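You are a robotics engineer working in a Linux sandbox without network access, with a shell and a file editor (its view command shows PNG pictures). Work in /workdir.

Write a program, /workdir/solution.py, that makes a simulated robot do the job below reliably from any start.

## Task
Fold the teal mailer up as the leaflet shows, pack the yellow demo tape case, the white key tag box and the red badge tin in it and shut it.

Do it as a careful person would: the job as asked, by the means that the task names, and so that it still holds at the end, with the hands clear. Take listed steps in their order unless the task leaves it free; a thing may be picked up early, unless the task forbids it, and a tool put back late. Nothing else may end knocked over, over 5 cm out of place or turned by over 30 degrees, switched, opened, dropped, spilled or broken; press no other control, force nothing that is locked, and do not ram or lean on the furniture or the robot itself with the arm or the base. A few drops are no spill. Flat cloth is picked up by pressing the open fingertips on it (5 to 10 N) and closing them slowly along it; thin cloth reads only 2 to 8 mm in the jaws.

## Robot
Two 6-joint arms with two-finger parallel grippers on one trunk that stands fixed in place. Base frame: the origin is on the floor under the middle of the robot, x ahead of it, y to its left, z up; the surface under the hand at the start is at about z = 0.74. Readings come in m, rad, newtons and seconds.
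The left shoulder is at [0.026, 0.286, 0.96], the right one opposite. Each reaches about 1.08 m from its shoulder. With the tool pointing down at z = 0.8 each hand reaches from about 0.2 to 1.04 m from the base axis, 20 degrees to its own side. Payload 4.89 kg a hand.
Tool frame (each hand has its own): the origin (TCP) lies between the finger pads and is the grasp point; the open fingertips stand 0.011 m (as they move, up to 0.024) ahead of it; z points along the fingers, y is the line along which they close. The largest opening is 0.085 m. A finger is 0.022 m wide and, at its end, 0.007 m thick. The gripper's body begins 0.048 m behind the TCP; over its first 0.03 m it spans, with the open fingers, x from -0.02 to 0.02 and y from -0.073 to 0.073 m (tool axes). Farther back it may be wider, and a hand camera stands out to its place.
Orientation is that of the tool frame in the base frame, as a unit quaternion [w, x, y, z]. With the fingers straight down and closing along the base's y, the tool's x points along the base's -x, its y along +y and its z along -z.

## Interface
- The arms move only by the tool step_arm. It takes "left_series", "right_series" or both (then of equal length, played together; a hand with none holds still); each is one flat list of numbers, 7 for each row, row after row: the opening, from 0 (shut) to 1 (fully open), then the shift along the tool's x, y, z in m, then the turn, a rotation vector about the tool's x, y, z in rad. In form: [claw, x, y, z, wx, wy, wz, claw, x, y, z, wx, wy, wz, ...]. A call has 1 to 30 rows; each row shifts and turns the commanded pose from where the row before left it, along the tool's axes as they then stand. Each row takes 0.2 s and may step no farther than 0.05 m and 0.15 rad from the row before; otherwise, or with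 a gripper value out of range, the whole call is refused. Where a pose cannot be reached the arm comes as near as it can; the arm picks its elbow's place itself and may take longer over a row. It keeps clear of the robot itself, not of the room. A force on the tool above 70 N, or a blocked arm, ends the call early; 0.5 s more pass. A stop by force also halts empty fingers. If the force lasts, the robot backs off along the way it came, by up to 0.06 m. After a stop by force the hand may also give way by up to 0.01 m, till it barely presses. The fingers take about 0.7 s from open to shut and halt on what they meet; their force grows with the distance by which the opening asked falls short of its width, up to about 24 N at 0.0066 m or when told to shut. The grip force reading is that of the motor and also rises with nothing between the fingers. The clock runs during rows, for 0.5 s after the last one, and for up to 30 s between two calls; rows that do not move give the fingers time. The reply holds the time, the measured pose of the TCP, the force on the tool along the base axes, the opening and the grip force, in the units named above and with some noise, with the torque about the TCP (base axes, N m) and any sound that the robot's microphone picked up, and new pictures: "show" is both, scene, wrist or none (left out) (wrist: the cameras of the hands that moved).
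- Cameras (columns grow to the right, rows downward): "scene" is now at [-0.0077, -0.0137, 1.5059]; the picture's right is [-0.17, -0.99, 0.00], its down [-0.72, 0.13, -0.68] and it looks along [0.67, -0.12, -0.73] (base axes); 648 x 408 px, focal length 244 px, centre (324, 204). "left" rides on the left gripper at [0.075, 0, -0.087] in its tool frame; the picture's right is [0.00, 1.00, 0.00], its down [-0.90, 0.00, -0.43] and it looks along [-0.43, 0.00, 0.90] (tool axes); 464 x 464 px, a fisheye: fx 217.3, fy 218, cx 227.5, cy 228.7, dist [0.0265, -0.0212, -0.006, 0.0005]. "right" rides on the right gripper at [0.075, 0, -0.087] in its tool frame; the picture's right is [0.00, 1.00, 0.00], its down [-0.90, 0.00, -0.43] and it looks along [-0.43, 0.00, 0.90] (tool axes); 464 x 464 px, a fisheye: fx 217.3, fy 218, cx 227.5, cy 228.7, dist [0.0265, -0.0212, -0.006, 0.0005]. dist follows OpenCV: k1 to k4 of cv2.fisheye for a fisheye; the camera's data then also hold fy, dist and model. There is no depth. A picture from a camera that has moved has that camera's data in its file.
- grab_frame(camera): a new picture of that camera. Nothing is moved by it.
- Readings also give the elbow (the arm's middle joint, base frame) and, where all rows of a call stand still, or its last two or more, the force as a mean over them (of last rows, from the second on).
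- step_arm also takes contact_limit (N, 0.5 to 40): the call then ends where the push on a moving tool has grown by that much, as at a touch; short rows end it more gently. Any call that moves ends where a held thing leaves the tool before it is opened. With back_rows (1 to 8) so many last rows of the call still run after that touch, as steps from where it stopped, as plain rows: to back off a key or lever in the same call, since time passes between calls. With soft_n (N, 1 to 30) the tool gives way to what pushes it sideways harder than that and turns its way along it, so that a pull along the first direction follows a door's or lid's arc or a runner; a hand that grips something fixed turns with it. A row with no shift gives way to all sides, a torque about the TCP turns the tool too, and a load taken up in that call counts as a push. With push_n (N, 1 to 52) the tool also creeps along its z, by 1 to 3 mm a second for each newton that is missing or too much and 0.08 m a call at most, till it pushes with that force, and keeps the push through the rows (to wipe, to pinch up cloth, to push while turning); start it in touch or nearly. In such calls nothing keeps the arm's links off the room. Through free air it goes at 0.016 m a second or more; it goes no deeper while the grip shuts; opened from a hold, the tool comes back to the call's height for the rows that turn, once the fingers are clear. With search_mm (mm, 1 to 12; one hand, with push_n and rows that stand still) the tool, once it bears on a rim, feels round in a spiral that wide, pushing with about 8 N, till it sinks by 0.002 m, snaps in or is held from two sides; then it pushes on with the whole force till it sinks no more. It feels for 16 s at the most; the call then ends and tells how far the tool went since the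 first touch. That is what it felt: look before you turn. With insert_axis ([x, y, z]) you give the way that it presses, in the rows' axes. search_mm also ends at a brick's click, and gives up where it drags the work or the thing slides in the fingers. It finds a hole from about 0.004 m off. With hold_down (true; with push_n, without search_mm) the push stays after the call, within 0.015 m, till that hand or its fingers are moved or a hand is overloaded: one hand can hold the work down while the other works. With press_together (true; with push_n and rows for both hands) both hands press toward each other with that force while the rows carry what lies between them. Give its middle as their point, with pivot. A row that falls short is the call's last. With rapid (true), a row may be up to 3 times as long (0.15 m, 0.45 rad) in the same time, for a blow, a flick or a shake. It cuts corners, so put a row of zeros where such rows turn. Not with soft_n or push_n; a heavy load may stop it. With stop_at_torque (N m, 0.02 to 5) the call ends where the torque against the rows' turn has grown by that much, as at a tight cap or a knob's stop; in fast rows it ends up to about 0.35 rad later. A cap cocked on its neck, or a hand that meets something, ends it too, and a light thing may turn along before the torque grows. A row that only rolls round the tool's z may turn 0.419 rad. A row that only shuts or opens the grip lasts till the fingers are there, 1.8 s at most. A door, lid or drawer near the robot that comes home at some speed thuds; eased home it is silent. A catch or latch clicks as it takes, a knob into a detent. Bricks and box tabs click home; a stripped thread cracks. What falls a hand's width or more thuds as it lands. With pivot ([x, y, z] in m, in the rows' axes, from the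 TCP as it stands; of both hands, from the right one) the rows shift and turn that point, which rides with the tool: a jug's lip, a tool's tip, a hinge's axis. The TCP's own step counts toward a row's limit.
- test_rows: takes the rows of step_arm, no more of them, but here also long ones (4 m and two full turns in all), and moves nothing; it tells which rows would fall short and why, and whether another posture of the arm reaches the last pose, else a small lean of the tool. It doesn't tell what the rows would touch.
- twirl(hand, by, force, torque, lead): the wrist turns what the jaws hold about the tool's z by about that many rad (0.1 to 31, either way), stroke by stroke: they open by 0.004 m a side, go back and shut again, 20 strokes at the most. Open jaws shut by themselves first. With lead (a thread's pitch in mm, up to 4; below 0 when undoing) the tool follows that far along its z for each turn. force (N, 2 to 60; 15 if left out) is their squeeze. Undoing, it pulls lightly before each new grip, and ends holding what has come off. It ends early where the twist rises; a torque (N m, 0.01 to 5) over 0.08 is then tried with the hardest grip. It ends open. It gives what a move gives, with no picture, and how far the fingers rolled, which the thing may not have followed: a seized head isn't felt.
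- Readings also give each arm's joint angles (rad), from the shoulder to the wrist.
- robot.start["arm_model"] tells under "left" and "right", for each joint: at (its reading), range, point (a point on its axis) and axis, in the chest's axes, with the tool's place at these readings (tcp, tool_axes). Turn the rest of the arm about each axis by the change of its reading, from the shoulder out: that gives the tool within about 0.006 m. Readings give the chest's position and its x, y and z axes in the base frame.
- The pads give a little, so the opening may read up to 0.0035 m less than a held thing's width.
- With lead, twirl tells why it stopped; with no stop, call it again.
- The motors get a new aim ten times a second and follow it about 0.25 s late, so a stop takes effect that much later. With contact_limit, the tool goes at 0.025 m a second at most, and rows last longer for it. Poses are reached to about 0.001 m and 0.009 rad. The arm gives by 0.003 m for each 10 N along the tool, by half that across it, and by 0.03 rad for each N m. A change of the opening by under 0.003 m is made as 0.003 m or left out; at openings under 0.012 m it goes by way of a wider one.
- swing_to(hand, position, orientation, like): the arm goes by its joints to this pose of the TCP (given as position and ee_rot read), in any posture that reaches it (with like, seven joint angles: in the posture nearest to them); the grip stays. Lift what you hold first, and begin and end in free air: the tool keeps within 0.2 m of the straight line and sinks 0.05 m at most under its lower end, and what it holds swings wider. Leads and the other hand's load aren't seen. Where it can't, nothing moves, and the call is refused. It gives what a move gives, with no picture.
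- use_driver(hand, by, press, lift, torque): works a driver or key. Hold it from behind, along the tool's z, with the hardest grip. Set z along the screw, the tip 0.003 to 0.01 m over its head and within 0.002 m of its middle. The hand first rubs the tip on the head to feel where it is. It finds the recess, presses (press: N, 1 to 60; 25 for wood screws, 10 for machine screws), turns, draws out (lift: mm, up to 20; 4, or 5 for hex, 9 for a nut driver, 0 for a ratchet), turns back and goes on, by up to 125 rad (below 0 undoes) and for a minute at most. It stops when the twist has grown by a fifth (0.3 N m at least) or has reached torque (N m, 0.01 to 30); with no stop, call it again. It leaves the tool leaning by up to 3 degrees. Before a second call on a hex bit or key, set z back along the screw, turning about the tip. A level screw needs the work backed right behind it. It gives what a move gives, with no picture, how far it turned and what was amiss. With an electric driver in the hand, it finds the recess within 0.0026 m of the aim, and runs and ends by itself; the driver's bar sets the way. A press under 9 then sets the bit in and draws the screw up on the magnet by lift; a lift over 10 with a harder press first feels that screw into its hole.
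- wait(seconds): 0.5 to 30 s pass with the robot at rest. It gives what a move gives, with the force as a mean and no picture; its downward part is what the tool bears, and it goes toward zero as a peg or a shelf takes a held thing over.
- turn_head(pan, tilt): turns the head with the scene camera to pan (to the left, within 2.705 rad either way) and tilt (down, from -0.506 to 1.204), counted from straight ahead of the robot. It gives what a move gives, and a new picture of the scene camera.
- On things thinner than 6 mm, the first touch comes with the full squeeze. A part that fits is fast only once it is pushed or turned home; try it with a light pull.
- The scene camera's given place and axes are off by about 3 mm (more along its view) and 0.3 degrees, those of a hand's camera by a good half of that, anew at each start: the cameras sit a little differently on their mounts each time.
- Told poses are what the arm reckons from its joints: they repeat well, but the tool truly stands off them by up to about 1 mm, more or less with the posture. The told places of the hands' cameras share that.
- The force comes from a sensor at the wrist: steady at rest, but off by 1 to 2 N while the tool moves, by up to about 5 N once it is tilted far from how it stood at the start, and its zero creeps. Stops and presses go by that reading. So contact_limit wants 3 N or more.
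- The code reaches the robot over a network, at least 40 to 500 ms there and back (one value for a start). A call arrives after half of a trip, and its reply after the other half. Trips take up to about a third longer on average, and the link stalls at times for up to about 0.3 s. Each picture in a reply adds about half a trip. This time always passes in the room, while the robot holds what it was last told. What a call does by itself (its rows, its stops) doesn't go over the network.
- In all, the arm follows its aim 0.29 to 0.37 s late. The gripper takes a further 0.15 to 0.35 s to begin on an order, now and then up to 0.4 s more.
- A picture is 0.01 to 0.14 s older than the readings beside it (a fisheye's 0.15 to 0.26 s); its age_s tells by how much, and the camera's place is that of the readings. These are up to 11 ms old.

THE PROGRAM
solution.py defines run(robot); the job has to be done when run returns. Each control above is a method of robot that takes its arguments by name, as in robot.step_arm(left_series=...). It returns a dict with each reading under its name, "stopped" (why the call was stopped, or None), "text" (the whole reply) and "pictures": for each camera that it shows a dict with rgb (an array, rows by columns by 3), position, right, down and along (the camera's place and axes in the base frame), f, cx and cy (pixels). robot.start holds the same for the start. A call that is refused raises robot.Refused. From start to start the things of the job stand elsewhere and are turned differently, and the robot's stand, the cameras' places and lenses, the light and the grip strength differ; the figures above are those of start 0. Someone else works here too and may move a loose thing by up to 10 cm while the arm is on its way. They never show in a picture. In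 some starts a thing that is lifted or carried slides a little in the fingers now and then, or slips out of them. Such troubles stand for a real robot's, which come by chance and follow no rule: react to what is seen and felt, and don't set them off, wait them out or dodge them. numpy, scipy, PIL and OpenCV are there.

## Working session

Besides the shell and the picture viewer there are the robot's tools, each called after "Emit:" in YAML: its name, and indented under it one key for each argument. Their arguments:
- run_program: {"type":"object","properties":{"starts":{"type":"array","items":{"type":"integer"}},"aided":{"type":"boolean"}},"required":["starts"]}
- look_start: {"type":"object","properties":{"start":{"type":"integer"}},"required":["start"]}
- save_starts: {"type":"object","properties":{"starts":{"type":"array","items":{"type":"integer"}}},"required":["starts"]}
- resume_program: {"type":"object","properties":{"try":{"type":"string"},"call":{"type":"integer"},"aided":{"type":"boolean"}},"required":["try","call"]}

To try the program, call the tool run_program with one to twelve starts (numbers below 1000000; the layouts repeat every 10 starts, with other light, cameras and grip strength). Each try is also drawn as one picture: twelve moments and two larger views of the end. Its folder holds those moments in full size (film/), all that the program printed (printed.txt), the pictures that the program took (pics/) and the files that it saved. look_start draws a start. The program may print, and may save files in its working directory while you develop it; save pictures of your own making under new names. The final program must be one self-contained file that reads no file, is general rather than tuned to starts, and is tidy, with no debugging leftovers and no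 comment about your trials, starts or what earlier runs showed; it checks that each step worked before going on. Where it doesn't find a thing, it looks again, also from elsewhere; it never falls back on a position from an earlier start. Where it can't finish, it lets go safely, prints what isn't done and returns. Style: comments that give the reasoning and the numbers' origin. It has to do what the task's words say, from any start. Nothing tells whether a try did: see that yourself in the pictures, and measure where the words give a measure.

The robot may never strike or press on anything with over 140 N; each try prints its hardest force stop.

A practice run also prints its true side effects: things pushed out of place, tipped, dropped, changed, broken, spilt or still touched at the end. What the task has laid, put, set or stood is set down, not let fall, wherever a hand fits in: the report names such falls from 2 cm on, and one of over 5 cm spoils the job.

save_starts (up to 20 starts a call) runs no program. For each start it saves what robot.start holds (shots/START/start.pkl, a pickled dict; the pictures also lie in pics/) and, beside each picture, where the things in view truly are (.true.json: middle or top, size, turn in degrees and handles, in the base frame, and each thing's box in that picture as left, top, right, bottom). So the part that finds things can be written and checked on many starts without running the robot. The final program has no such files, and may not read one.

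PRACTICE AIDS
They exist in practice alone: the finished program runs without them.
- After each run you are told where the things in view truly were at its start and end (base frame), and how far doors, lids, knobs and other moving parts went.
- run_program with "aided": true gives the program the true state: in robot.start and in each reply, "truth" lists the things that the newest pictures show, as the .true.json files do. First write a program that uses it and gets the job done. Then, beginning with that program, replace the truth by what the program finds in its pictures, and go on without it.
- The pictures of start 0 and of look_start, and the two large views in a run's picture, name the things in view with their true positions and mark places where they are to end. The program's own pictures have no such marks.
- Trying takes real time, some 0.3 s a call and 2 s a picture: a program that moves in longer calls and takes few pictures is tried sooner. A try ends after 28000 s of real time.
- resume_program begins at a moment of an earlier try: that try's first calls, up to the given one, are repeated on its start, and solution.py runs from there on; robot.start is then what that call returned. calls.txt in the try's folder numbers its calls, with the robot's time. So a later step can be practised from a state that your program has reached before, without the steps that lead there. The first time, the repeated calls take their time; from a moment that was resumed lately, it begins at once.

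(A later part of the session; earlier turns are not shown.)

```bash
cd /workdir && sed -n 1,380p src/d_job.py
```

```text
# ----------------------------------------------------------------------------------------------------- the job

HIGH = 280      # fingertips at this height clear the mailer with its lid up, which is 252 mm high
SURE = 0.6      # things that are where they are thought to be score 0.75 or more
SET_TIME = 6    # seconds in which an overbent crease takes its set; it then rests at 0.59 of the angle


def slanted(angle):
    """The way along the lid or its flap, once that has turned forward from upright by this angle."""
    return vec(0, -sin(angle), cos(angle))


def outward(angle):
    """The outer normal of such a panel."""
    return vec(0, cos(angle), sin(angle))


class Job:
    """The steps of the job. The hands work in the mailer's frame, which each look at the mailer brings up to date."""

    def __init__(self, robot):
        self.arms = Arms(robot)
        self.hands = self.left, self.right = self.arms.hands
        self.edge = self.board = self.work_spot = None
        self.folds = {}
        self.free = vec(1, 1, 0, 1)     # which of u, v, w and the turn are not fixed by a hand's grip
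        self.last_seen = {}
        self.packed = {}                # each thing's offset from the mailer's frame, and its extent

    @property
    def frame(self):
        return self.arms.frame

    def steps(self):
        return [('find the mailer, the table edge and the order board', self.survey),
                ('draw the blank to the table edge', self.place_blank),
                ('fold up the back and front walls', self.fold_end_walls),
                ('fold in the ears', self.fold_ears),
                ('fold and lock the side walls', self.fold_side_walls),
                *((f'pack the {thing.name}', lambda thing=thing: self.pack(thing)) for thing in THINGS),
                ('fold the wings and the flap of the lid', self.fold_lid_panels),
                ('shut the lid', self.shut_lid)]

    # ---- finding the mailer

    def overviews(self):
        """Views of the table from both hands, from one place after another."""
        for x, y in ((750, 0), (820, -100), (680, 100), (680, -100), (820, 100)):
            place = Frame(x, y, self.frame.origin[2], -90)
            self.arms.go({hand: [Pose(vec(180 * hand.side, 0, HIGH), tool(UP), OPEN, place)] for hand in self.hands})
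            yield self.arms.look(*self.hands)

    def blank_in(self, views):
        """Takes over the flat blank's frame from these views, if they show it."""
        frame, _ = fit_mailer(views, search_blank(views, self.frame.origin[2]), {})
        if found := mailer_match(views, frame, {}) > 0.8:
            self.arms.frame = frame
        return found

    def find_blank(self):
        if not self.blank_in(self.arms.look(*self.hands)) and not any(map(self.blank_in, self.overviews())):
            raise Trouble('the flat blank is not to be seen')

    def survey(self):
        found, level = False, self.frame.origin[2]
        for views in self.overviews():
            found = self.blank_in(views) or found
            first, second = (find_table_edge(view, level) for view in views)
            if first and second and abs(first.offset(second)[1]) < 15:
                self.edge = first.moved(*first.offset(second) / 2)
            area = Frame(*views[0].place[:2] + (80, 0), level + BOARD[2], -90)
            for thing in THINGS:
                certainty, lying = thing.search(views[:1], area, (250, 250))
                if certainty > SURE:
                    self.last_seen[thing] = lying
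            if self.last_seen and not self.board:
                x, y, _ = np.mean([lying.frame.origin for lying in self.last_seen.values()], 0)
                self.board = find_board(views[0], Frame(x, y, level, -90))
            if found and self.edge and self.board:
                break
        else:
            raise Trouble('one of them is not to be seen')
        # The front wall hangs over the edge, and the left panel, which reaches 244 mm out, stays 30 mm off the board.
        rightmost = self.edge.from_base(self.board.corners())[:, 0].max()
        self.work_spot = self.edge.moved(rightmost + 244 + 30, 38)

    def lookout(self, hand):
        """Beside the mailer and clear of it however it is folded."""
        return Pose(vec(190 * hand.side, -10, 150), tool((0.4 * hand.side, 0, 1)))

    def inspect(self, *creases):
        """Brings the mailer's frame, and the angles of these creases, up to date."""
        idle = [hand for hand in self.hands if not hand.gripping]
        for further in (0, 130):
            self.arms.go({hand: [self.lookout(hand).backed(further)] for hand in idle})
            if self.mailer_in(self.arms.look(*self.hands), creases):
                return
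        raise Trouble('the mailer is not where or as it should be')

    def mailer_in(self, views, creases=()):
        # The lid is the largest panel in view and leans with the back wall, so that angle is always fitted.
        loose = [name for name in {'back wall', *creases} if name in self.folds]
        frame, folds = fit_mailer(views, self.frame, self.folds, loose)
        scanned = {name: crease_angle(views, frame, folds, name, range(0, 121, 4)) for name in creases}
        if any(abs(folds[name] - angle) > 6 for name, angle in scanned.items()):
            frame, folds = fit_mailer(views, frame, {**folds, **scanned}, loose)
        if mailer_match(views, frame, folds) < 0.8:
            return False
        # A grip on a wall tells that wall's place and turn better than a picture does.
        if self.frame.agrees(frame, 10, 4):
            frame = self.frame.moved(*self.frame.offset(frame) * self.free)
        self.arms.frame, self.folds = frame, folds
        return True

    def fold(self, crease, rest, least, action):
        """Repeats the action till the crease, which should come to rest at `rest`, is seen at `least` or more."""
        for _ in range(3):
            action()
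            self.folds[crease] = rest
            self.inspect(crease)
            if self.folds[crease] >= least:
                return
        raise Trouble(f'the {crease} does not stay folded')

    # ---- the flat blank

    def place_blank(self):
        """Fingertips slip on the card, so the blank is drawn by the inner corners between its ears and side panels."""
        for _ in range(8):
            if self.frame.agrees(self.work_spot, 8, 2.5):
                return
            # With the tool nearly upright a hand reaches 935 mm from its arm's first axis.
            beyond = np.linalg.norm(self.frame.to_base((-162, 79, 0))[:2] - self.left.first_axis) - 935
            if beyond > 0:
                self.swing_blank(beyond)
            else:
                self.draw_blank()
            self.find_blank()
        raise Trouble('the blank does not come to its place')

    def blank_stayed(self, *hands):
        views = self.arms.look(*hands)
        frame, _ = fit_mailer(views, self.frame, {})
        return self.frame.agrees(frame, 7, 3) and mailer_match(views, frame, {}) > 0.8

    def swing_blank(self, beyond):
        """The right hand draws the far left corner toward its goal till the left hand can reach it."""
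        hand, axes, hook = self.right, tool((0.04, -0.2, 1)), vec(-155, 72, 0)
        clear = Pose(hook + (-7, 7, 0), axes)
        hand.go(clear.shifted(0, 0, 90), clear.shifted(0, 0, 20))
        if hand.feel(clear.shifted(0, 0, -15), 3.5) and self.blank_stayed(hand):
            hooked = Pose(hook + UP * (hand.pose.tip[2] - 0.5), axes)
            way = (self.frame.from_base(self.work_spot.to_base(hook)) - hook) * (1, 1, 0)
            way = unit(way) * min(1.3 * beyond + 20, np.linalg.norm(way) - 30)
            # The finger turns as the blank will, whose friction acts at a point (146, -15) from the corner
            # with a radius of gyration of 140 mm.
            swing = -np.degrees((146 * way[1] + 15 * way[0]) / (140 ** 2 + 146 ** 2 + 15 ** 2))
            drawn = Pose(hooked.tip + way, turn(swing) @ axes)
            hand.go(hooked, drawn, step=10)
            hand.go(drawn.shifted(*turn(swing) @ (-4, 4, 3)))
        hand.go(hand.pose.shifted(0, 0, 90), Pose(hand.pose.tip * (1, 1, 0) + (160, 20, 160), tool(UP)))

    def draw_blank(self):
        """Both hands draw the blank to its place; one that is too near is first pushed back by its front corners."""
        pull = all(self.work_spot.from_base(self.frame.to_base((u, 72, 0)))[1] > 72 for u in (-155, 155))
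        end, goal = (1, self.work_spot) if pull else (-1, self.work_spot.moved(0, 30))

        def corner(hand, clear, height, frame=None):
            axes = leaning(6 if hand is self.left else 0)   # the left hand has the longer way
            return Pose(vec(hand.side * (154.5 + clear), end * (72 + clear), height), axes, 0, frame)

        self.arms.go({hand: [corner(hand, 7, 110)] for hand in self.hands})
        planned = self.frame
        if not self.blank_in(self.arms.look(*self.hands)) or not planned.agrees(self.frame, 20, 5):
            return
        self.arms.go({hand: [corner(hand, 7, 20)] for hand in self.hands})
        touched = [hand.feel(corner(hand, 7, -15 if pull else -5), 3.5) for hand in self.hands]
        heights = {hand: hand.pose.tip[2] for hand in self.hands}
        if all(touched) and np.ptp(list(heights.values())) < 2.5:
            rise = np.mean(list(heights.values())) - 0.3    # the pads' edges touch before their middle
            self.arms.frame = self.frame.moved(0, 0, rise)
            heights = {hand: height - rise for hand, height in heights.items()}
        if self.blank_stayed(*self.hands):
            u, v, _, yaw = self.frame.offset(goal)
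            length = np.hypot(u, v) + 2.7 * abs(yaw)        # the corners stand 2.7 mm a degree from the middle
            # The turn is done early, and a bow to the right keeps the swinging panels off the board.
            way = [self.frame.moved(u * t + min(30, abs(yaw)) * sin(180 * t), v * t, 0, yaw * min(1, 1.3 * t))
                   for t in [0, 0, *np.linspace(0, 1, int(length / 7) + 2)]]
            self.arms.go({hand: [corner(hand, 0, heights[hand] - 0.5, frame) for frame in way]
                          for hand in self.hands}, rest=2)
            self.arms.frame = way[-1]
        self.arms.go({hand: [corner(hand, 5, heights[hand] + 2), corner(hand, 5, 110)] for hand in self.hands})

    # ---- front and back walls

    def pin(self, hand, u, v, axes, force):
        """Holds the flat card down with shut fingertips."""
        hand.go(Pose(vec(u, v, 20), axes))
        if not hand.feel(Pose(vec(u, v, -2), axes)):
            raise Trouble('there is no card to hold down')
        hand.press(force)

    def fold_end_walls(self):
        self.fold('back wall', 88, 78, self.raise_back_wall)
        self.fold('front wall', 88, 76, self.raise_front_wall)

    def raise_back_wall(self):
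        """The base is pinned while the wall comes up, then a side panel, to leave room for overbending."""
        left, right, crease = self.left, self.right, Crease((0, HALF_V, CARD / 2), (0, 1, 0), UP)
        low, steep = tool((0.9, -0.03, 0.43), UP), tool((0.45, 0.35, 0.82), vec(-1, 0, 0))
        on_base, on_side = tool((-0.25, -0.7, 1)), tool((-0.35, -0.1, 1), vec(-1, 0, 0))

        def lifting(angle, out=218, u=45):
            return crease.push(angle, out, blend(low, steep, (angle - 70) / 45), (u, 0, 0))

        def overbending(angle):
            # Past 135 degrees the finger slides toward the crease and so pushes straight down; friction holds that.
            return crease.push(angle, np.interp(angle, (118, 135, 160), (70, 64, 48)), steep, (-15, 0, 0))

        if self.folds.get('back wall', 0) < 25:
            # Pressing the overhanging front wall tips the far end up, and the right finger slips under the flap.
            self.place_blank()
            lever = Pose(vec(-20, -115, 14), tool((-0.25, -0.5, 1)))
            self.arms.go({left: [lever.shifted(0, 0, 96), lever],
                          right: [Pose(vec(125, 280, 120), low), Pose(vec(110, 280, 18), low)]})
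            left.go(lever.shifted(0, 0, -31), step=4, rest=2)
            right.go(Pose(vec(45, 280, 18), low), step=12)
            left.go(lever, step=5)
            left.go(lever.shifted(0, 15, 36), Pose(vec(10, -5, 45), on_base))
            self.pin(left, 10, -5, on_base, 32)
            right.go(*map(lifting, range(10, 121, 10)), step=15, rest=6)
            right.go(*map(lifting, range(110, 49, -10)), step=20)
            left.go(Pose(vec(-30, -30, 60), on_base))
        else:
            under = min(50, self.folds['back wall'] - 12)
            right.go(Pose(vec(260, 60, 140), low), lifting(under, u=230), lifting(under), lifting(50))
        left.go(Pose(vec(-192, -3, 45), on_side))
        self.pin(left, -190, -3, on_side, 38)
        right.go(*map(lifting, range(60, 101, 10)), lifting(108, 218, 40), lifting(114, 190, 30),
                 lifting(116, 130, 15), lifting(118, 70, -10), step=15)
        right.go(*map(overbending, (126, 135, 145, 158)), step=5, rest=2)
        self.arms.wait(SET_TIME + 1)
        right.go(*map(overbending, (150, 145, 135, 125, 115)), Pose(vec(10, 90, 62), steep),
                 Pose(vec(60, 140, 70), steep), step=8)
        right.go(Pose(vec(220, 130, 140), steep), step=20)
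        right.go(Pose(vec(260, 60, 140), tool((0.35, 0, 1), vec(-1, -1, 0))))
        self.folds.update({f'{side} back ear': -16 for side in SIDES})     # the side panels have pushed them back

    def raise_front_wall(self):
        """As the back wall, but the finger comes from below the table's edge."""
        left, right, crease = self.left, self.right, Crease((-30, -HALF_V, CARD / 2), FRONT, UP)
        low, middle, steep = tool((-0.3, -0.65, 1)), tool((-0.3, -0.45, 1)), tool((-0.35, -0.25, 1))
        holding = tool((0.35, -0.12, 1))

        def lifting(angle):
            # While the wall is low it rests on the finger's back, so the tips stay below it.
            return crease.push(angle, 58, blend(low, middle, (angle - 40) / 50), off=max(0, 55 - angle) / 3.5)

        def overbending(angle):
            out = np.interp(angle, (90, 118, 135, 160), (58, 67, 63, 48))
            return crease.push(angle, out, blend(middle, steep, (angle - 90) / 50))

        self.arms.go({left: [Pose(vec(-100, -160, 90), low), Pose(vec(-35, -160, 40), low)],
                      right: [Pose(vec(190, -5, 90), holding), Pose(vec(90, 0, 50), holding)]})
        self.pin(right, 58, 2, holding, 30)
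        left.go(Pose(vec(-35, -150, -22), low), Pose(vec(-35, -126, -24), low), step=15)
        left.go(*map(lifting, range(0, 101, 10)), step=8, rest=3)
        left.go(*map(lifting, range(90, 39, -10)), step=10)
        right.go(Pose(vec(62, 2, 30), holding), Pose(vec(190, -3, 30), holding))
        self.pin(right, 190, -3, holding, 38)
        left.go(*map(lifting, range(50, 91, 10)), step=8)
        left.go(*map(overbending, (100, 110, 118, 126, 135, 145, 158)), step=5, rest=2)
        self.arms.wait(SET_TIME + 1)
        left.go(*map(overbending, (150, 145, 135, 125, 110, 95, 80)), Pose(vec(-35, -115, 70), middle), step=8)
        left.go(Pose(vec(-60, -115, 120), middle))
        self.folds.update({f'{side} front ear': -11 for side in SIDES})

    # ---- holding the mailer by a wall

    def take_wall(self, hand, grasp, width, approach, free):
        for _ in range(3):
            hand.go(*approach)
            if not hand.feel(grasp, 6, step=5) and hand.grip(width):
                self.free = vec(*free)
                self.inspect()
                return
            self.leave_wall(hand)
        raise Trouble('a wall of the mailer cannot be gripped')

    def take_front_wall(self, hand):
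        s = hand.side
        grasp = Pose(vec(33 * s, -HALF_V, 46), tool((0.3 * s, 0, 1), vec(s, 0, 0)), 42)
        self.take_wall(hand, grasp, CARD, (grasp.shifted(42 * s, -3, 94), grasp.shifted(11 * s, -2, 40)), (1, 0, 0, 0))

    def take_side_wall(self, hand):
        """The body leans toward the robot, out of the way of the lid's wing."""
        s = hand.side
        grasp = Pose(vec(WALL_U * s, -30, 50), leaning(15), 28)
        self.take_wall(hand, grasp, 9.5, (grasp.shifted(110 * s, -20, 100), grasp.backed(50), grasp.backed(35)),
                       (0, 1, 0, 0))

    def leave_wall(self, hand):
        hand.release(30)
        self.free = vec(1, 1, 0, 1)
        hand.go(hand.pose.backed(65), step=25)
        hand.go(replace(hand.pose, tip=vec(220 * hand.side, -35, 145)))
        self.inspect()

    def slide_mailer(self, holder, *way):
        holder.go(*(replace(holder.pose, frame=frame) for frame in way), step=10, rest=2)
        self.arms.frame = way[-1]

    # ---- ears and side walls

    def fold_ears(self):
        for hand in (self.right, self.left):
            holder = self.arms.other(hand)
            if hand.gripping:
                self.leave_wall(hand)
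            self.take_front_wall(holder)
            for end in ENDS:
                self.fold(f'{hand.name} {end} ear', 86, 60, lambda: self.overbend_ear(hand, ENDS[end]))

    def overbend_ear(self, hand, end):
        """The finger works 15 mm up the ear, where its push does not bend the wall."""
        s, wall = hand.side, 90 if end < 0 else 85
        up, inward = vec(0, end * cos(wall), sin(wall)), vec(0, -end * sin(wall), cos(wall))
        crease, axes = Crease((90.5 * s, HALF_V * end, CARD / 2), (s, 0, 0), inward), tool((s, 0, 0.95))

        def at(angle, off=0):
            return crease.push(angle, 44, axes, 15 * up, off)

        behind = at(-36, 8)
        hand.go(Pose(vec(215 * s, 0, 110), axes), Pose(vec(200 * s, behind.tip[1], 80), axes), behind)
        hand.go(*map(at, (*range(-30, 140, 15), 152)), step=8)
        self.arms.wait(SET_TIME)
        hand.go(*map(at, range(137, 70, -15)), Pose(vec(150 * s, 15 * end, 50), axes), step=12)

    def nudge_back_wall(self, hand):
        """Folding the ears leaves the back wall leaning out, and its ear would then jam the side wall."""
        s, axes = hand.side, tool((hand.side, 0, 0.95))

        def at(u, v):
            return Pose(vec(u * s, v, 142), axes)

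        hand.go(at(215, 60), at(195, 150), at(120, 150))
        hand.go(at(120, 100), step=15)
        hand.go(at(120, HALF_V), step=5, rest=6)
        hand.go(at(120, 80), step=3)
        hand.go(at(130, 100), at(200, 100), at(220, 0))

    def fold_side_walls(self):
        # With 18 mm of table left before the middle, a finger gets under the front third of the side panels.
        self.slide_mailer(self.right, self.work_spot.moved(0, -20, self.work_spot.offset(self.frame)[2]))
        self.nudge_back_wall(self.left)
        self.inspect()
        self.lock_side_wall(self.left)
        self.leave_wall(self.right)
        self.take_front_wall(self.left)
        self.lock_side_wall(self.right)
        # The mailer goes fully onto the table, to where the left hand reaches into it and the right one has room.
        x, y, z = self.work_spot.origin
        u, v, _ = self.frame.from_base((max(x + 47, 685), max(y, -200), z))
        self.slide_mailer(self.left, self.frame.moved(0, min(v, 80)), self.frame.moved(u, v))
        self.leave_wall(self.left)

    def lock_side_wall(self, hand):
        """Rolls the side panel over the ears and squeezes it; a press on its top then clicks its tabs home."""
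        s, holder, clicks = hand.side, self.arms.other(hand), self.arms.clicks
        above = Pose(vec(WALL_U * s, 0, 92), tool(UP), 40)
        deep = above.shifted(0, 0, -73)
        self.roll_side_wall(hand)
        for attempt in range(3):
            if attempt:
                hand.go(above)
                hand.go(deep, step=8)
            # Outer wall, ears and inner wall read 9 mm together.
            if not hand.grip(9) or hand.held < 7:
                raise Trouble(f'the {hand.name} inner wall has not come down')
```

```bash
cd /workdir && sed -n 380,730p src/d_job.py
```

```text
                raise Trouble(f'the {hand.name} inner wall has not come down')
            if self.arms.clicks == clicks and (hand is self.left or attempt):
                # The tabs miss their slots while the back wall leans. The squeeze holds the mailer meanwhile.
                grasp = holder.pose.opened(42)
                holder.release(34)
                holder.go(holder.pose.backed(70), replace(holder.pose, tip=vec(-220 * s, -20, 140)))
                self.nudge_back_wall(holder)
                holder.go(grasp.shifted(-42 * s, -3, 94), grasp.shifted(-11 * s, -2, 40), grasp)
                if not holder.grip(CARD):
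                    raise Trouble('the front wall cannot be gripped again')
            hand.release(40)
            hand.go(above)
            on_top = Pose(vec(88.5 * s, 0, 88), tool(UP))
            hand.go(on_top, rest=3)
            if hand.feel(on_top.shifted(0, 0, -18)):
                hand.press(20)
            hand.go(on_top.shifted(0, 0, 25))
            if self.arms.clicks > clicks:
                break
        else:
            raise Trouble(f'the {hand.name} side wall does not click home')
        self.folds.update({f'{hand.name} {part}': 90 for part in ('outer wall', 'wall top', 'inner wall')})
        self.inspect()

    def roll_side_wall(self, hand):
        """Ends with the jaws astride the wall, deep in the mailer and nearly shut."""
        s = hand.side
        crease = Crease((HALF_U * s, 0, CARD / 2), (s, 0, 0), UP)

        def axes(lean):
            return leaning_aside(lean, s)

        def lifting(angle):
            return crease.push(angle, 133, axes(52 - 0.08 * angle), (0, np.clip(angle - 65, -45, 0), 0))

        def finger(u, w, lean, gap):
            """The pose with the inner finger's pad at (u, w)."""
            return Pose(vec(s * (u + gap / 2 * cos(lean)), 0, w - gap / 2 * sin(lean)), axes(lean), gap)

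        hand.go(*(Pose(vec(s * u, v, w), axes(52)) for u, v, w in ((275, -55, 60), (262, -55, -24), (230, -52, -24))),
                step=25)
        hand.go(*map(lifting, range(0, 91, 10)), step=10)
        hand.go(finger(82, 132, 45, 0), finger(68, 125, 42, 0), finger(52, 112, 38, 0), step=8)
        # The jaws open about the inner finger, so that the outer one comes to stand behind the outer wall.
        hand.go(*(finger(52, 112, 38, gap) for gap in (15, 30, 45, 60, 68)), step=8, rest=2)
        hand.go(finger(39, 94, 30, 68), finger(34, 74, 20, 68), step=6)
        hand.go(finger(33, 59, 12, 66), finger(37, 45, 5, 60), finger(41, 38, 0, 56), step=5)
        # The inner finger follows the inner wall's lower edge down and outward, the outer one keeps its place.
        hand.go(*(finger(97 - gap, w, 0, gap) for gap, w in ((52, 33), (48, 28), (44, 24), (40, 20), (36, 17), (33, 15))),
                rest=2)
        hand.go(*(finger(96 - gap, w, 0, gap) for gap, w in ((28, 16), (24, 18), (20, 20), (16, 20), (12, 19))
                  for _ in range(3)))

    # ---- packing

    def contents(self):
        return [Lying(self.frame.moved(*offset), size) for offset, size in self.packed.values()]

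    def walls(self):
        """The open mailer as solids: its four walls, the lid with its wings, and the flap."""
        parts = [(0, -HALF_V, (187, 3, 74)), (-WALL_U, 0, (12, 118, 74)), (WALL_U, 0, (12, 118, 74)),
                 (0, HALF_V + 3, (187, 9, 74)), (0, HALF_V + 3, (160, 9, 252))]
        return [Lying(self.frame.moved(u, v), size) for u, v, size in parts] + [
            Lying(self.frame.moved(0, HALF_V + 3, 76), (288, 9, 105))]

    def holds(self, lying):
        """Whether a thing lies within the mailer's walls."""
        return Lying(self.frame, (170, 118, 0)).covers(lying.frame.origin)

    def level_under(self, point):
        supports = [Lying(self.frame, (170, 118, CARD)), self.board, *self.contents()]
        return max([self.frame.origin[2]] + [lying.top() for lying in supports if lying.covers(point)])

    def find(self, thing):
        """Looks for a thing where it was last seen, then round the board and the mailer."""
        hand, board = self.left, self.board.frame
        places = [self.last_seen[thing].frame.origin] if thing in self.last_seen else []
        places += [board.origin, self.frame.origin, *(board.to_base((u, v, 0)) for u, v in (
            (100, -130), (100, 130), (-150, 0)))]
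        hand.go(replace(hand.pose, tip=vec(*hand.pose.tip[:2], max(HIGH - 60, hand.pose.tip[2]))))
        for x, y, _ in places:
            area, views = Frame(x, y, self.level_under(vec(x, y, 0)), -90), []
            # One slanting view cannot tell a standing case from one that lies flat; a second from above can.
            for v in (-130, 0):
                hand.go(Pose(vec(0, min(v, 830 - x), HIGH), tool(UP), OPEN, area))
                views += self.arms.look(hand)
            certainty, lying = thing.search(views, area, (170, 170))
            if certainty > SURE:
                # Seen from the camera, the thing slides along the line of sight as its level is put right.
                sight = lying.frame.origin - views[-1].place
                place = lying.frame.origin + sight * (self.level_under(lying.frame.origin) - area.origin[2]) / sight[2]
                self.last_seen[thing] = Lying(Frame(*place, lying.frame.yaw), lying.size)
                return views
        raise Trouble('it is not to be seen')

    def grasps(self, lying):
        """The ways to take a thing, each as the thing turned so that the jaws close along its u, and the pose.

        The jaws' links, 145 mm across when wide open, fit into the mailer only lengthwise. So the key box is taken
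        by its length, which leaves the front of the mailer to the case."""
        (length, width, height), turned = lying.size, self.frame.offset(lying.frame)[3]
        if length == width:
            size, yaws = lying.size, np.arange(-120, 90, 30)
        elif length < OPEN - 8:
            size, yaws = lying.size, turned + vec(0, 180)
        else:
            size, yaws = (width, length, height), turned + vec(90, -90)
        # Leaning gives reach, and keeps the hand's body off the upright lid.
        for lean, yaw in itertools.product((16, 28) if size[0] < 30 else (8,), sorted(wrap(yaws, -180), key=abs)):
            if -150 < yaw < 85:     # from beyond these the wrist's travel would not last to the mailer
                frame = Frame(*lying.frame.origin, self.frame.yaw + yaw)
                yield Lying(frame, size), Pose(vec(0, 0, max(4, height - 20)), leaning(lean),
                                               min(OPEN, size[0] + 24), frame)

    @staticmethod
    def clearance(pose, solids):
        points = pose.frame.to_base(pose.hull())
        return min((solid.distance(points) for solid in solids), default=np.inf)

    def choose_grasp(self, thing):
        others = [lying for other, lying in self.last_seen.items() if other is not thing and other not in self.packed]
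        solids, best = self.walls() + self.contents() + others, (-np.inf,)
        for held, grasp in self.grasps(self.last_seen[thing]):
            room = min(10, *(self.clearance(grasp.backed(by), solids) for by in (0, 50, 100)))
            if room > best[0] and self.left.reaches(grasp.backed(100), grasp):
                best = room, held, grasp
        if best[0] < 0:
            raise Trouble('the hand cannot get at it')
        return best[1:]

    def choose_spot(self, held, grasp):
        """Where to set a thing down, as an offset from the mailer's frame.

        The case stands along the front, short of where the flap comes down; the flat things are stacked behind it.
        A case that has fallen flat goes in lengthwise, against the back wall."""
        width, length, height = held.size
        yaw, depth = (-90, width) if width < 30 else (0, length)
        wish = -27 if width < 30 else 22
        places = range(round(depth / 2) - 46, 54 - round(depth / 2)) or [5]
        for v in sorted(places, key=lambda v: abs(v - wish)):
            spot = Lying(self.frame.moved(0, v, CARD, yaw), held.size)
            under = max((other for other in self.contents() if spot.overlaps(other)), key=Lying.top, default=None)
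            floor = under.top() - self.frame.origin[2] if under else CARD
            hand = replace(grasp, gap=width + 9, frame=self.frame.moved(0, v, floor, yaw))
            if (floor + height < LID_HINGE and (not under or under.covers(spot.frame.origin, -4))
                    and self.clearance(hand, self.contents()) > 2):
                return vec(0, v, floor, yaw)
        raise Trouble('there is no room for it in the mailer')

    def pack(self, thing):
        hand = self.left
        for _ in range(6):
            views = self.find(thing)
            if self.holds(lying := self.last_seen[thing]):
                self.packed[thing] = self.frame.offset(lying.frame), lying.size
                return
            try:
                if (taken := self.pick_up(thing, views)) and self.put_in(thing, *taken):
                    return
            except Slipped:
                x, y, _ = self.frame.to_base(hand.pose.tip)
                self.last_seen[thing] = Lying(Frame(x, y, 0, 0), lying.size)
                hand.gripping = False
                hand.go(hand.pose.opened(0).backed(80))
        raise Trouble('it keeps getting away')

    def pick_up(self, thing, views):
        """Returns the thing as held and the grasp, or None if it was not there to be taken."""
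        hand = self.left
        self.watch_mailer()
        _, grasp = self.choose_grasp(thing)
        near = grasp.backed(95 - grasp.tip[2] / 2)
        hand.go(near.shifted(0, 0, HIGH - 40 - near.tip[2]), near)
        certainty, lying = thing.refine(views + self.arms.look(hand), self.last_seen[thing])
        if certainty < SURE:
            return None
        self.last_seen[thing] = lying
        held, grasp = self.choose_grasp(thing)
        hand.go(grasp.backed(held.size[2] - grasp.tip[2] + 15), step=20)
        if hand.feel(grasp, 5, step=5):
            # Just short of the goal it is the support that was met; higher up, the thing itself.
            short = held.frame.from_base(self.frame.to_base(hand.pose.tip))[2] - grasp.tip[2]
            hand.go(hand.pose.backed(3))
            if short > 8:
                hand.go(hand.pose.backed(80))
                return None
        if hand.grip(held.size[0]):
            return held, grasp
        hand.release(grasp.gap)
        hand.go(hand.pose.backed(80))
        return None

    def watch_mailer(self):
        """The idle right hand keeps track of the mailer, which nothing holds during packing."""
        if not any(self.mailer_in(self.watch_from(further)) for further in (0, 130)):
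            raise Trouble('the mailer is not where or as it should be')

    def watch_from(self, further):
        self.right.go(self.lookout(self.right).backed(further))
        return self.arms.look(self.right)

    def put_in(self, thing, held, grasp):
        hand, offset = self.left, self.choose_spot(held, grasp)
        u, v, floor, yaw = offset

        def carrying(u, v, bottom):
            return replace(grasp, frame=self.frame.moved(u, v, bottom, yaw))

        # The way leads round the lid's left wing, with the thing 25 mm above the walls.
        hand.go(hand.pose.shifted(0, 0, 40), step=20)
        lifted = hand.pose.shifted(0, 0, 60 - self.frame.offset(held.frame)[2])
        aside = min(-240, lifted.tip[0])
        hand.go(lifted, replace(lifted, tip=vec(aside, *lifted.tip[1:])), carrying(aside, -15, 100), step=30)
        self.watch_mailer()
        hand.go(carrying(u, min(v, 0) - 5 * (v > 0), 100), step=30)
        self.watch_mailer()
        hand.go(carrying(u, v - 4 * (v > 10), 88), step=12, rest=1)
        if not hand.feel(carrying(u, v, floor + 12), 5, step=5):
            hand.feel(carrying(u, v, floor - 8), 3)
        bottom = hand.pose.tip[2] - grasp.tip[2]
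        if bottom + held.size[2] > LID_HINGE + 4:
            raise Trouble('it does not go down into the mailer')
        hand.release(held.size[0] + 9)
        hand.go(hand.pose.backed(100 - 0.6 * grasp.tip[2]), step=15)
        self.packed[thing] = offset, held.size
        return True

    # ---- the lid

    def fold_lid_panels(self):
        self.left.go(self.lookout(self.left).shifted(0, 0, 30))
        self.inspect()
        for hand in self.hands:
            holder = self.arms.other(hand)
            if hand.gripping:
                self.leave_wall(hand)
            self.take_side_wall(holder)
            self.fold(f'{hand.name} wing', 88, 72, lambda: self.overbend_wing(hand))
        self.fold('flap', 40, 24, self.bend_flap)
        self.leave_wall(self.left)

    def overbend_wing(self, hand):
        s = hand.side
        crease, axes = Crease((82 * s, HALF_V, 118), (s, 0, 0), FRONT), leaning_aside(60, s)

        def at(angle, off=0):
            return crease.push(angle, 45, axes, off=off)

        behind = at(-5, 8)
        hand.go(Pose(vec(230 * s, 0, 150), axes), Pose(vec(210 * s, behind.tip[1], 140), axes), behind)
        hand.go(*map(at, (0, 15, 30)), step=6)
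        hand.go(*map(at, (*range(45, 151, 15), 158)), step=8, rest=2)
        self.arms.wait(SET_TIME)
        hand.go(*map(at, range(143, 70, -15)), Pose(vec(150 * s, 10, 130), axes), step=10)

    @staticmethod
    def flap_crease(lid):
        return vec(0, HALF_V, LID_HINGE) + LID_DEPTH * slanted(lid)

    def bend_flap(self):
        """The flap is bent only so far that it rests at 40 degrees: its spring is what keeps the lid shut."""
        hand = self.right

        def at(angle, out=42, gap=38):
            return Pose(self.flap_crease(0) + out * slanted(angle) + (40, 0, 0), tool(slanted(angle), vec(1, 0, 0)), gap)

        start = max(0, self.folds.get('flap', 0))
        hand.go(replace(at(0), tip=vec(200, -20, 290)), at(start, 105))
        hand.go(at(start), step=15)
        if hand.grip(CARD):
            hand.go(*map(at, np.linspace(start, 80, 17)), rest=1)
            self.arms.wait(5)
            hand.go(*map(at, range(75, 39, -5)))
            start = 40
        hand.release(30)
        hand.go(at(start, 100, 30), step=15)
        hand.go(replace(hand.pose, tip=vec(200, -30, 270)))

    def shut_lid(self):
        """Open jaws astride the corner of lid and flap hold the flap tucked in and swing the lid down.

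        Their pushes on the two panels balance, so the mailer needs no holding."""
        hand, camera = self.right, vec(1, 0, 0)

        def astride(lid, flap, lean, slack=0):
            """The near finger on the flap, 45 mm from its crease, and the far finger `slack` off the lid."""
            jaws, on_lid, on_flap = outward(lean), outward(lid), outward(lid + flap)
            near = (self.flap_crease(lid) + 45 * slanted(lid + flap)
                    + on_flap * (CARD / 2 + 7.5 * max(0, jaws @ on_flap)))
            gap = min(70, ((self.flap_crease(lid) - near) @ on_lid + CARD / 2) / (jaws @ on_lid) + slack)
            return Pose(near + jaws * gap / 2, tool(slanted(lean), camera), gap)

        def by_far_finger(place, lean, gap=78):
            return Pose(place - outward(lean) * gap / 2, tool(slanted(lean), camera), gap)

        start = astride(0, 40, 0, 14).shifted(0, 0, 25)
        hand.go(replace(start, tip=vec(200, -20, 290)), start.shifted(0, -20, 30), start)
        # The lid gives by some degrees as the flap is bent under it, far enough to pass inside the front wall.
        hand.go(*(astride(lid, flap, 0, 14) for lid, flap in ((2, 40), (5, 50), (7, 60), (8, 70), (8, 80), (8, 90),
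                                                              (8, 100), (8, 108))),
                astride(9, 113, 0, 6), astride(10, 113, 0), step=6, rest=3)
        hand.go(*(astride(lid, 113, np.interp(lid, (25, 62), (0, 27))) for lid in range(14, 63, 3)), step=4, rest=1)
        # The flap's tip is now in the mailer: the near finger lets it go, and the far one takes the lid down.
        far = hand.pose.tip + outward(27) * hand.gap / 2
        hand.go(*(by_far_finger(far, 27, gap) for gap in np.linspace(hand.gap, 78, 6)), rest=2)
        hand.go(by_far_finger(vec(0, far[1] + 3, 77), 12), step=4, rest=2)
        hand.go(hand.pose.shifted(0, 0, 70), step=12)
        self.folds['flap'] = 90
        self.fold('lid', 89, 84, self.press_lid)

    def press_lid(self):
        hand, on_lid = self.right, Pose(vec(0, -40, 92), tool(UP))
        hand.go(on_lid.shifted(0, 0, 55), on_lid)
        hand.feel(on_lid.shifted(0, 0, -24), 10)
        height = hand.pose.tip[2]
        self.arms.wait(SET_TIME)
        hand.go(on_lid, step=4)
        hand.go(on_lid.shifted(0, 0, 70))
        # The shut lid is felt at 75.5 mm; a wing or the flap caught on something would hold it higher.
        if height > 80:
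            raise Trouble('something holds the lid up')

    def let_go(self):
        """Sets down what is carried, lets go of what is held and takes the hands clear."""
        for hand in self.hands:
            try:
                if hand.held > 12:
                    hand.feel(hand.pose.shifted(0, 0, -hand.pose.tip[2]), step=5)
                if hand.gripping:
                    hand.release(hand.gap + 15)
                hand.go(hand.pose.backed(70), step=15)
                hand.go(hand.pose.shifted(0, 0, max(0, HIGH - 60 - hand.pose.tip[2])))
            except Trouble as trouble:
                print(f'The {hand.name} hand stays where it is: {trouble}.')


def run(robot):
    job = Job(robot)
    steps = job.steps()
    for number, (name, step) in enumerate(steps):
        try:
            step()
        except Trouble as trouble:
            print(f'Could not {name}: {trouble}.')
            print('Not done:', '; '.join(name for name, _ in steps[number:]))
            job.let_go()
            return
    print('The mailer is folded, packed and shut.')
```

```bash
cd /workdir && cat src/z_dev.py build.sh; cat tools/sheet.py; ls tools
```

```text
# ======================= DEV ONLY =======================
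import time, builtins, traceback
np.set_printoptions(precision=1, suppress=True, linewidth=200)
def log(*a):
    with open('log.txt', 'a') as f: builtins.print(*a, file=f)
SHORT={'teal mailer ':'','right ':'R','left ':'L','front ':'F','back ':'B','outer wall':'out','inner wall':'in','wall top':'top','lid wing':'wing','tuck flap':'flap'}
def short(n):
    for k, v in SHORT.items(): n = n.replace(k, v)
    return n
class Spy:
    def __init__(s, r):
        s.r, s.start, s.Refused, s.T, s.n, s.job = r, r.start, r.Refused, {}, 0, None
        s.take(r.start)
    def take(s, r):
        for t in r.get('truth') or []:
            o = s.T.get(t['name'])
            if o and 'centre' in t and 'now' not in t and np.linalg.norm(vec(*o['centre']) - t['centre']) > 0.012 and 'mailer ' not in t['name']:
                log('     ~ truth', t['name'], 1000 * vec(*o['centre']), '->', 1000 * vec(*t['centre']), t['yaw'], 'tilt', t.get('tilt'))
            s.T[t['name']] = t
    def __getattr__(s, k):
        def f(**kw):
            r = getattr(s.r, k)(**kw); s.n += 1; s.take(r)
            extra = ' ; '.join(l for l in r['text'].split('\n') if not l.startswith(('left_', 'right_', 'clock', 'chest', 'head pan', 'left joints allow', 'right joints allow')))
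            extra = extra.replace('the force on the tool changed by as much as was asked', 'TOUCH')
            extra = re.sub(r'; the commanded pose.*', '', extra)
            if k == 'test_rows' and s.show_tests: log('#%d test_rows' % s.n, {a: b for a, b in r.items() if a != 'text'}, r['text'][:400]); s.show_tests -= 1
            if k == 'step_arm' and s.job:
                o = []
                for h in s.job.hands:
                    if h.name + '_series' in kw:
                        q = r[h.name + '_ee_rot']; R = Rotation.from_quat([*q[1:], q[0]]).as_matrix(); g = 1000 * r[h.name + '_finger_gap']
                        tip = s.job.frame.from_base(1000 * vec(*r[h.name + '_position']) + R[:, 2] * tip_ahead(min(g, 85)))
                        o.append('%s %s F %s%s' % (h.name[0], tip, vec(*r[h.name + '_contact_force']) @ s.job.frame.axes, ' gap %.1f' % g if g > .5 else ''))
                log('#%d t%.0f' % (s.n, r['clock']), ' | '.join(o), extra[:130])
            elif 'heard' in extra: log('#%d' % s.n, k, extra[:100])
            return r
        return f
    show_tests = 0
def truth_frame(spy, name='teal mailer'):
    t = spy.T.get(name)
    return t and Frame(*(1000 * vec(*t['centre'][:2])), 740, t['yaw'])
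def spy_on(job, spy):
    spy.job = job
    def err(f):
        t = truth_frame(spy)
        return t.offset(f) if t else vec(*f.origin, f.yaw)
    def wrapm(name, after):
        old = getattr(job, name)
        def new(*a, **k):
            t = time.process_time(); r = old(*a, **k); after(r, a, time.process_time() - t); return r
        setattr(job, name, new)
    seen = {}
    g = globals(); old_match = g['mailer_match']
    def match(views, frame, folds):
        seen['m'] = old_match(views, frame, folds); seen['f'] = frame; seen['folds'] = folds; return seen['m']
    g['mailer_match'] = match
    def mail(tag):
        def after(r, a, dt):
            tr = {short(n): t['now'] for n, t in spy.T.items() if 'now' in t}
            names = {'back wall', *(a[1] if len(a) > 1 and tag == 'mailer' else ())}
            log('  V #%d' % spy.n, tag, r, 'match %.2f' % seen['m'], 'seen err', err(seen['f']), 'used', err(job.frame),
                ', '.join('%s %.0f/%s' % (short(n), seen['folds'][n], tr.get(short(n))) for n in names if n in seen['folds']), '%.1fs' % dt)
        return after
    wrapm('blank_in', mail('blank')); wrapm('blank_stayed', mail('stayed')); wrapm('mailer_in', mail('mailer'))
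    def sv(r, a, dt):
        b = spy.T.get('order board')
        log('  V survey edge', job.edge.origin, job.edge.yaw, 'board', job.board.frame.origin, job.board.frame.yaw, 'true', b and 1000 * vec(*b['centre']), 'work', job.work_spot.origin)
    wrapm('survey', sv)
    for th in THINGS:
        for m in ('search', 'refine'):
            def mk(th=th, m=m, old=getattr(th, m)):
                def new(views, *a):
                    depth[0] += 1; t0 = time.process_time(); q, l = old(views, *a); depth[0] -= 1
                    t = spy.T.get(th.name)
                    if not depth[0]:
                        e = np.r_[l.frame.origin + (0, 0, l.size[2] / 2) - 1000 * vec(*t['centre']), wrap(l.frame.yaw - t['yaw'], -90, 180) * ('tin' not in th.name)] if t else l.frame.origin
                        log('  V #%d' % spy.n, m, th.name, '%.2f' % q, 'err', e, l.size, 'tilt', t and t.get('tilt'), '%.1fs' % (time.process_time() - t0))
                    return q, l
                return new
            setattr(th, m, mk())
    def state(r, a, dt):
        f = truth_frame(spy)
        if f: log('  S', ', '.join('%s %.0f' % (short(n), t['now']) for n, t in sorted(spy.T.items()) if 'now' in t and abs(t['now']) > 2),
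            [(n.split()[-1], f.from_base(1000 * vec(*t['centre'])).round().tolist(), round(t['yaw'] - f.yaw), t.get('tilt')) for n, t in spy.T.items() if any(n == x.name for x in THINGS) and 'right outer wall' in job.folds])
    for n in ('fold_end_walls', 'fold_ears', 'lock_side_wall', 'pack', 'fold_lid_panels', 'shut_lid'): wrapm(n, state)
depth = [0]
real_run, RealJob = run, Job
def run(robot):
    spy = Spy(robot)
    class DevJob(RealJob):
        def __init__(s, r):
            RealJob.__init__(s, r); spy_on(s, spy)
        def steps(s):
            out = dev_steps(s, spy) or RealJob.steps(s)
            def mk(n, f):
                def g():
                    log('==', n)
                    try: f()
                    except Exception: log(traceback.format_exc()[-900:]); raise
                return g
            return [(n, mk(n, f)) for n, f in out]
    globals()['Job'] = DevJob
    real_run(spy)
def dev_steps(job, spy): return None
#!/bin/bash
# build.sh            final file;  build.sh dev [tail.py]   with logging (and a dev_steps override)
cd /workdir; cat src/a_model.py src/b_vision.py src/c_motion.py src/d_job.py > solution.py
[ "$1" = dev ] && cat src/z_dev.py $2 >> solution.py
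python3 -m py_compile solution.py && wc -l solution.py
import sys,glob; sys.path.insert(0,'/workdir/tools')
from vw import *
# sheet.py run pattern... : contact sheet; scene pictures are cropped round the mailer
run=sorted(glob.glob('/workdir/runs/'+sys.argv[1]+'*'))[-1]
fs=sorted(glob.glob(run+'/pics/*.png')); sel=sys.argv[2:]
if not sel: print([f.split('/')[-1][:-4] for f in fs]); sys.exit()
out=[]
for k in sel:
    if k.startswith('@'):
        i=[int(x) if x else None for x in k[1:].split(':')]
        out+=fs[slice(*i)] if len(i)>1 else [fs[i[0]]]
    else: out+=[f for f in fs if f.split('/')[-1].startswith(k)]
T=[]; S=464 if len(out)>2 else 640
for f in out:
    c=load(f); im=c['rgb']
    if 'scene' in f:
        st=int(run.split('start')[1].split('_')[0])%10
        P=np.array([[.58,.63,.48,.48,.63,.63,.48,.63,.53,.63][st]+0.05,[-.27,-.27,-.22,-.22,-.22,-.22,-.12,-.17,-.07,-.22][st],0.8])
        im=pin(c,40,S,P-c['position'])[:S,:S]
    else: im=cv2.resize(im,(S,S),interpolation=cv2.INTER_CUBIC)
    im=np.ascontiguousarray(im); cv2.putText(im,f.split('/')[-1][:-4],(5,20),0,0.6,(255,255,0),2); T.append(im)
n=min(3,len(T))
while len(T)%n: T.append(T[0]*0)
save('/workdir/pics/s.png',np.vstack([np.hstack(T[i:i+n]) for i in range(0,len(T),n)]))
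sheet.py
tables.py
vw.py
```

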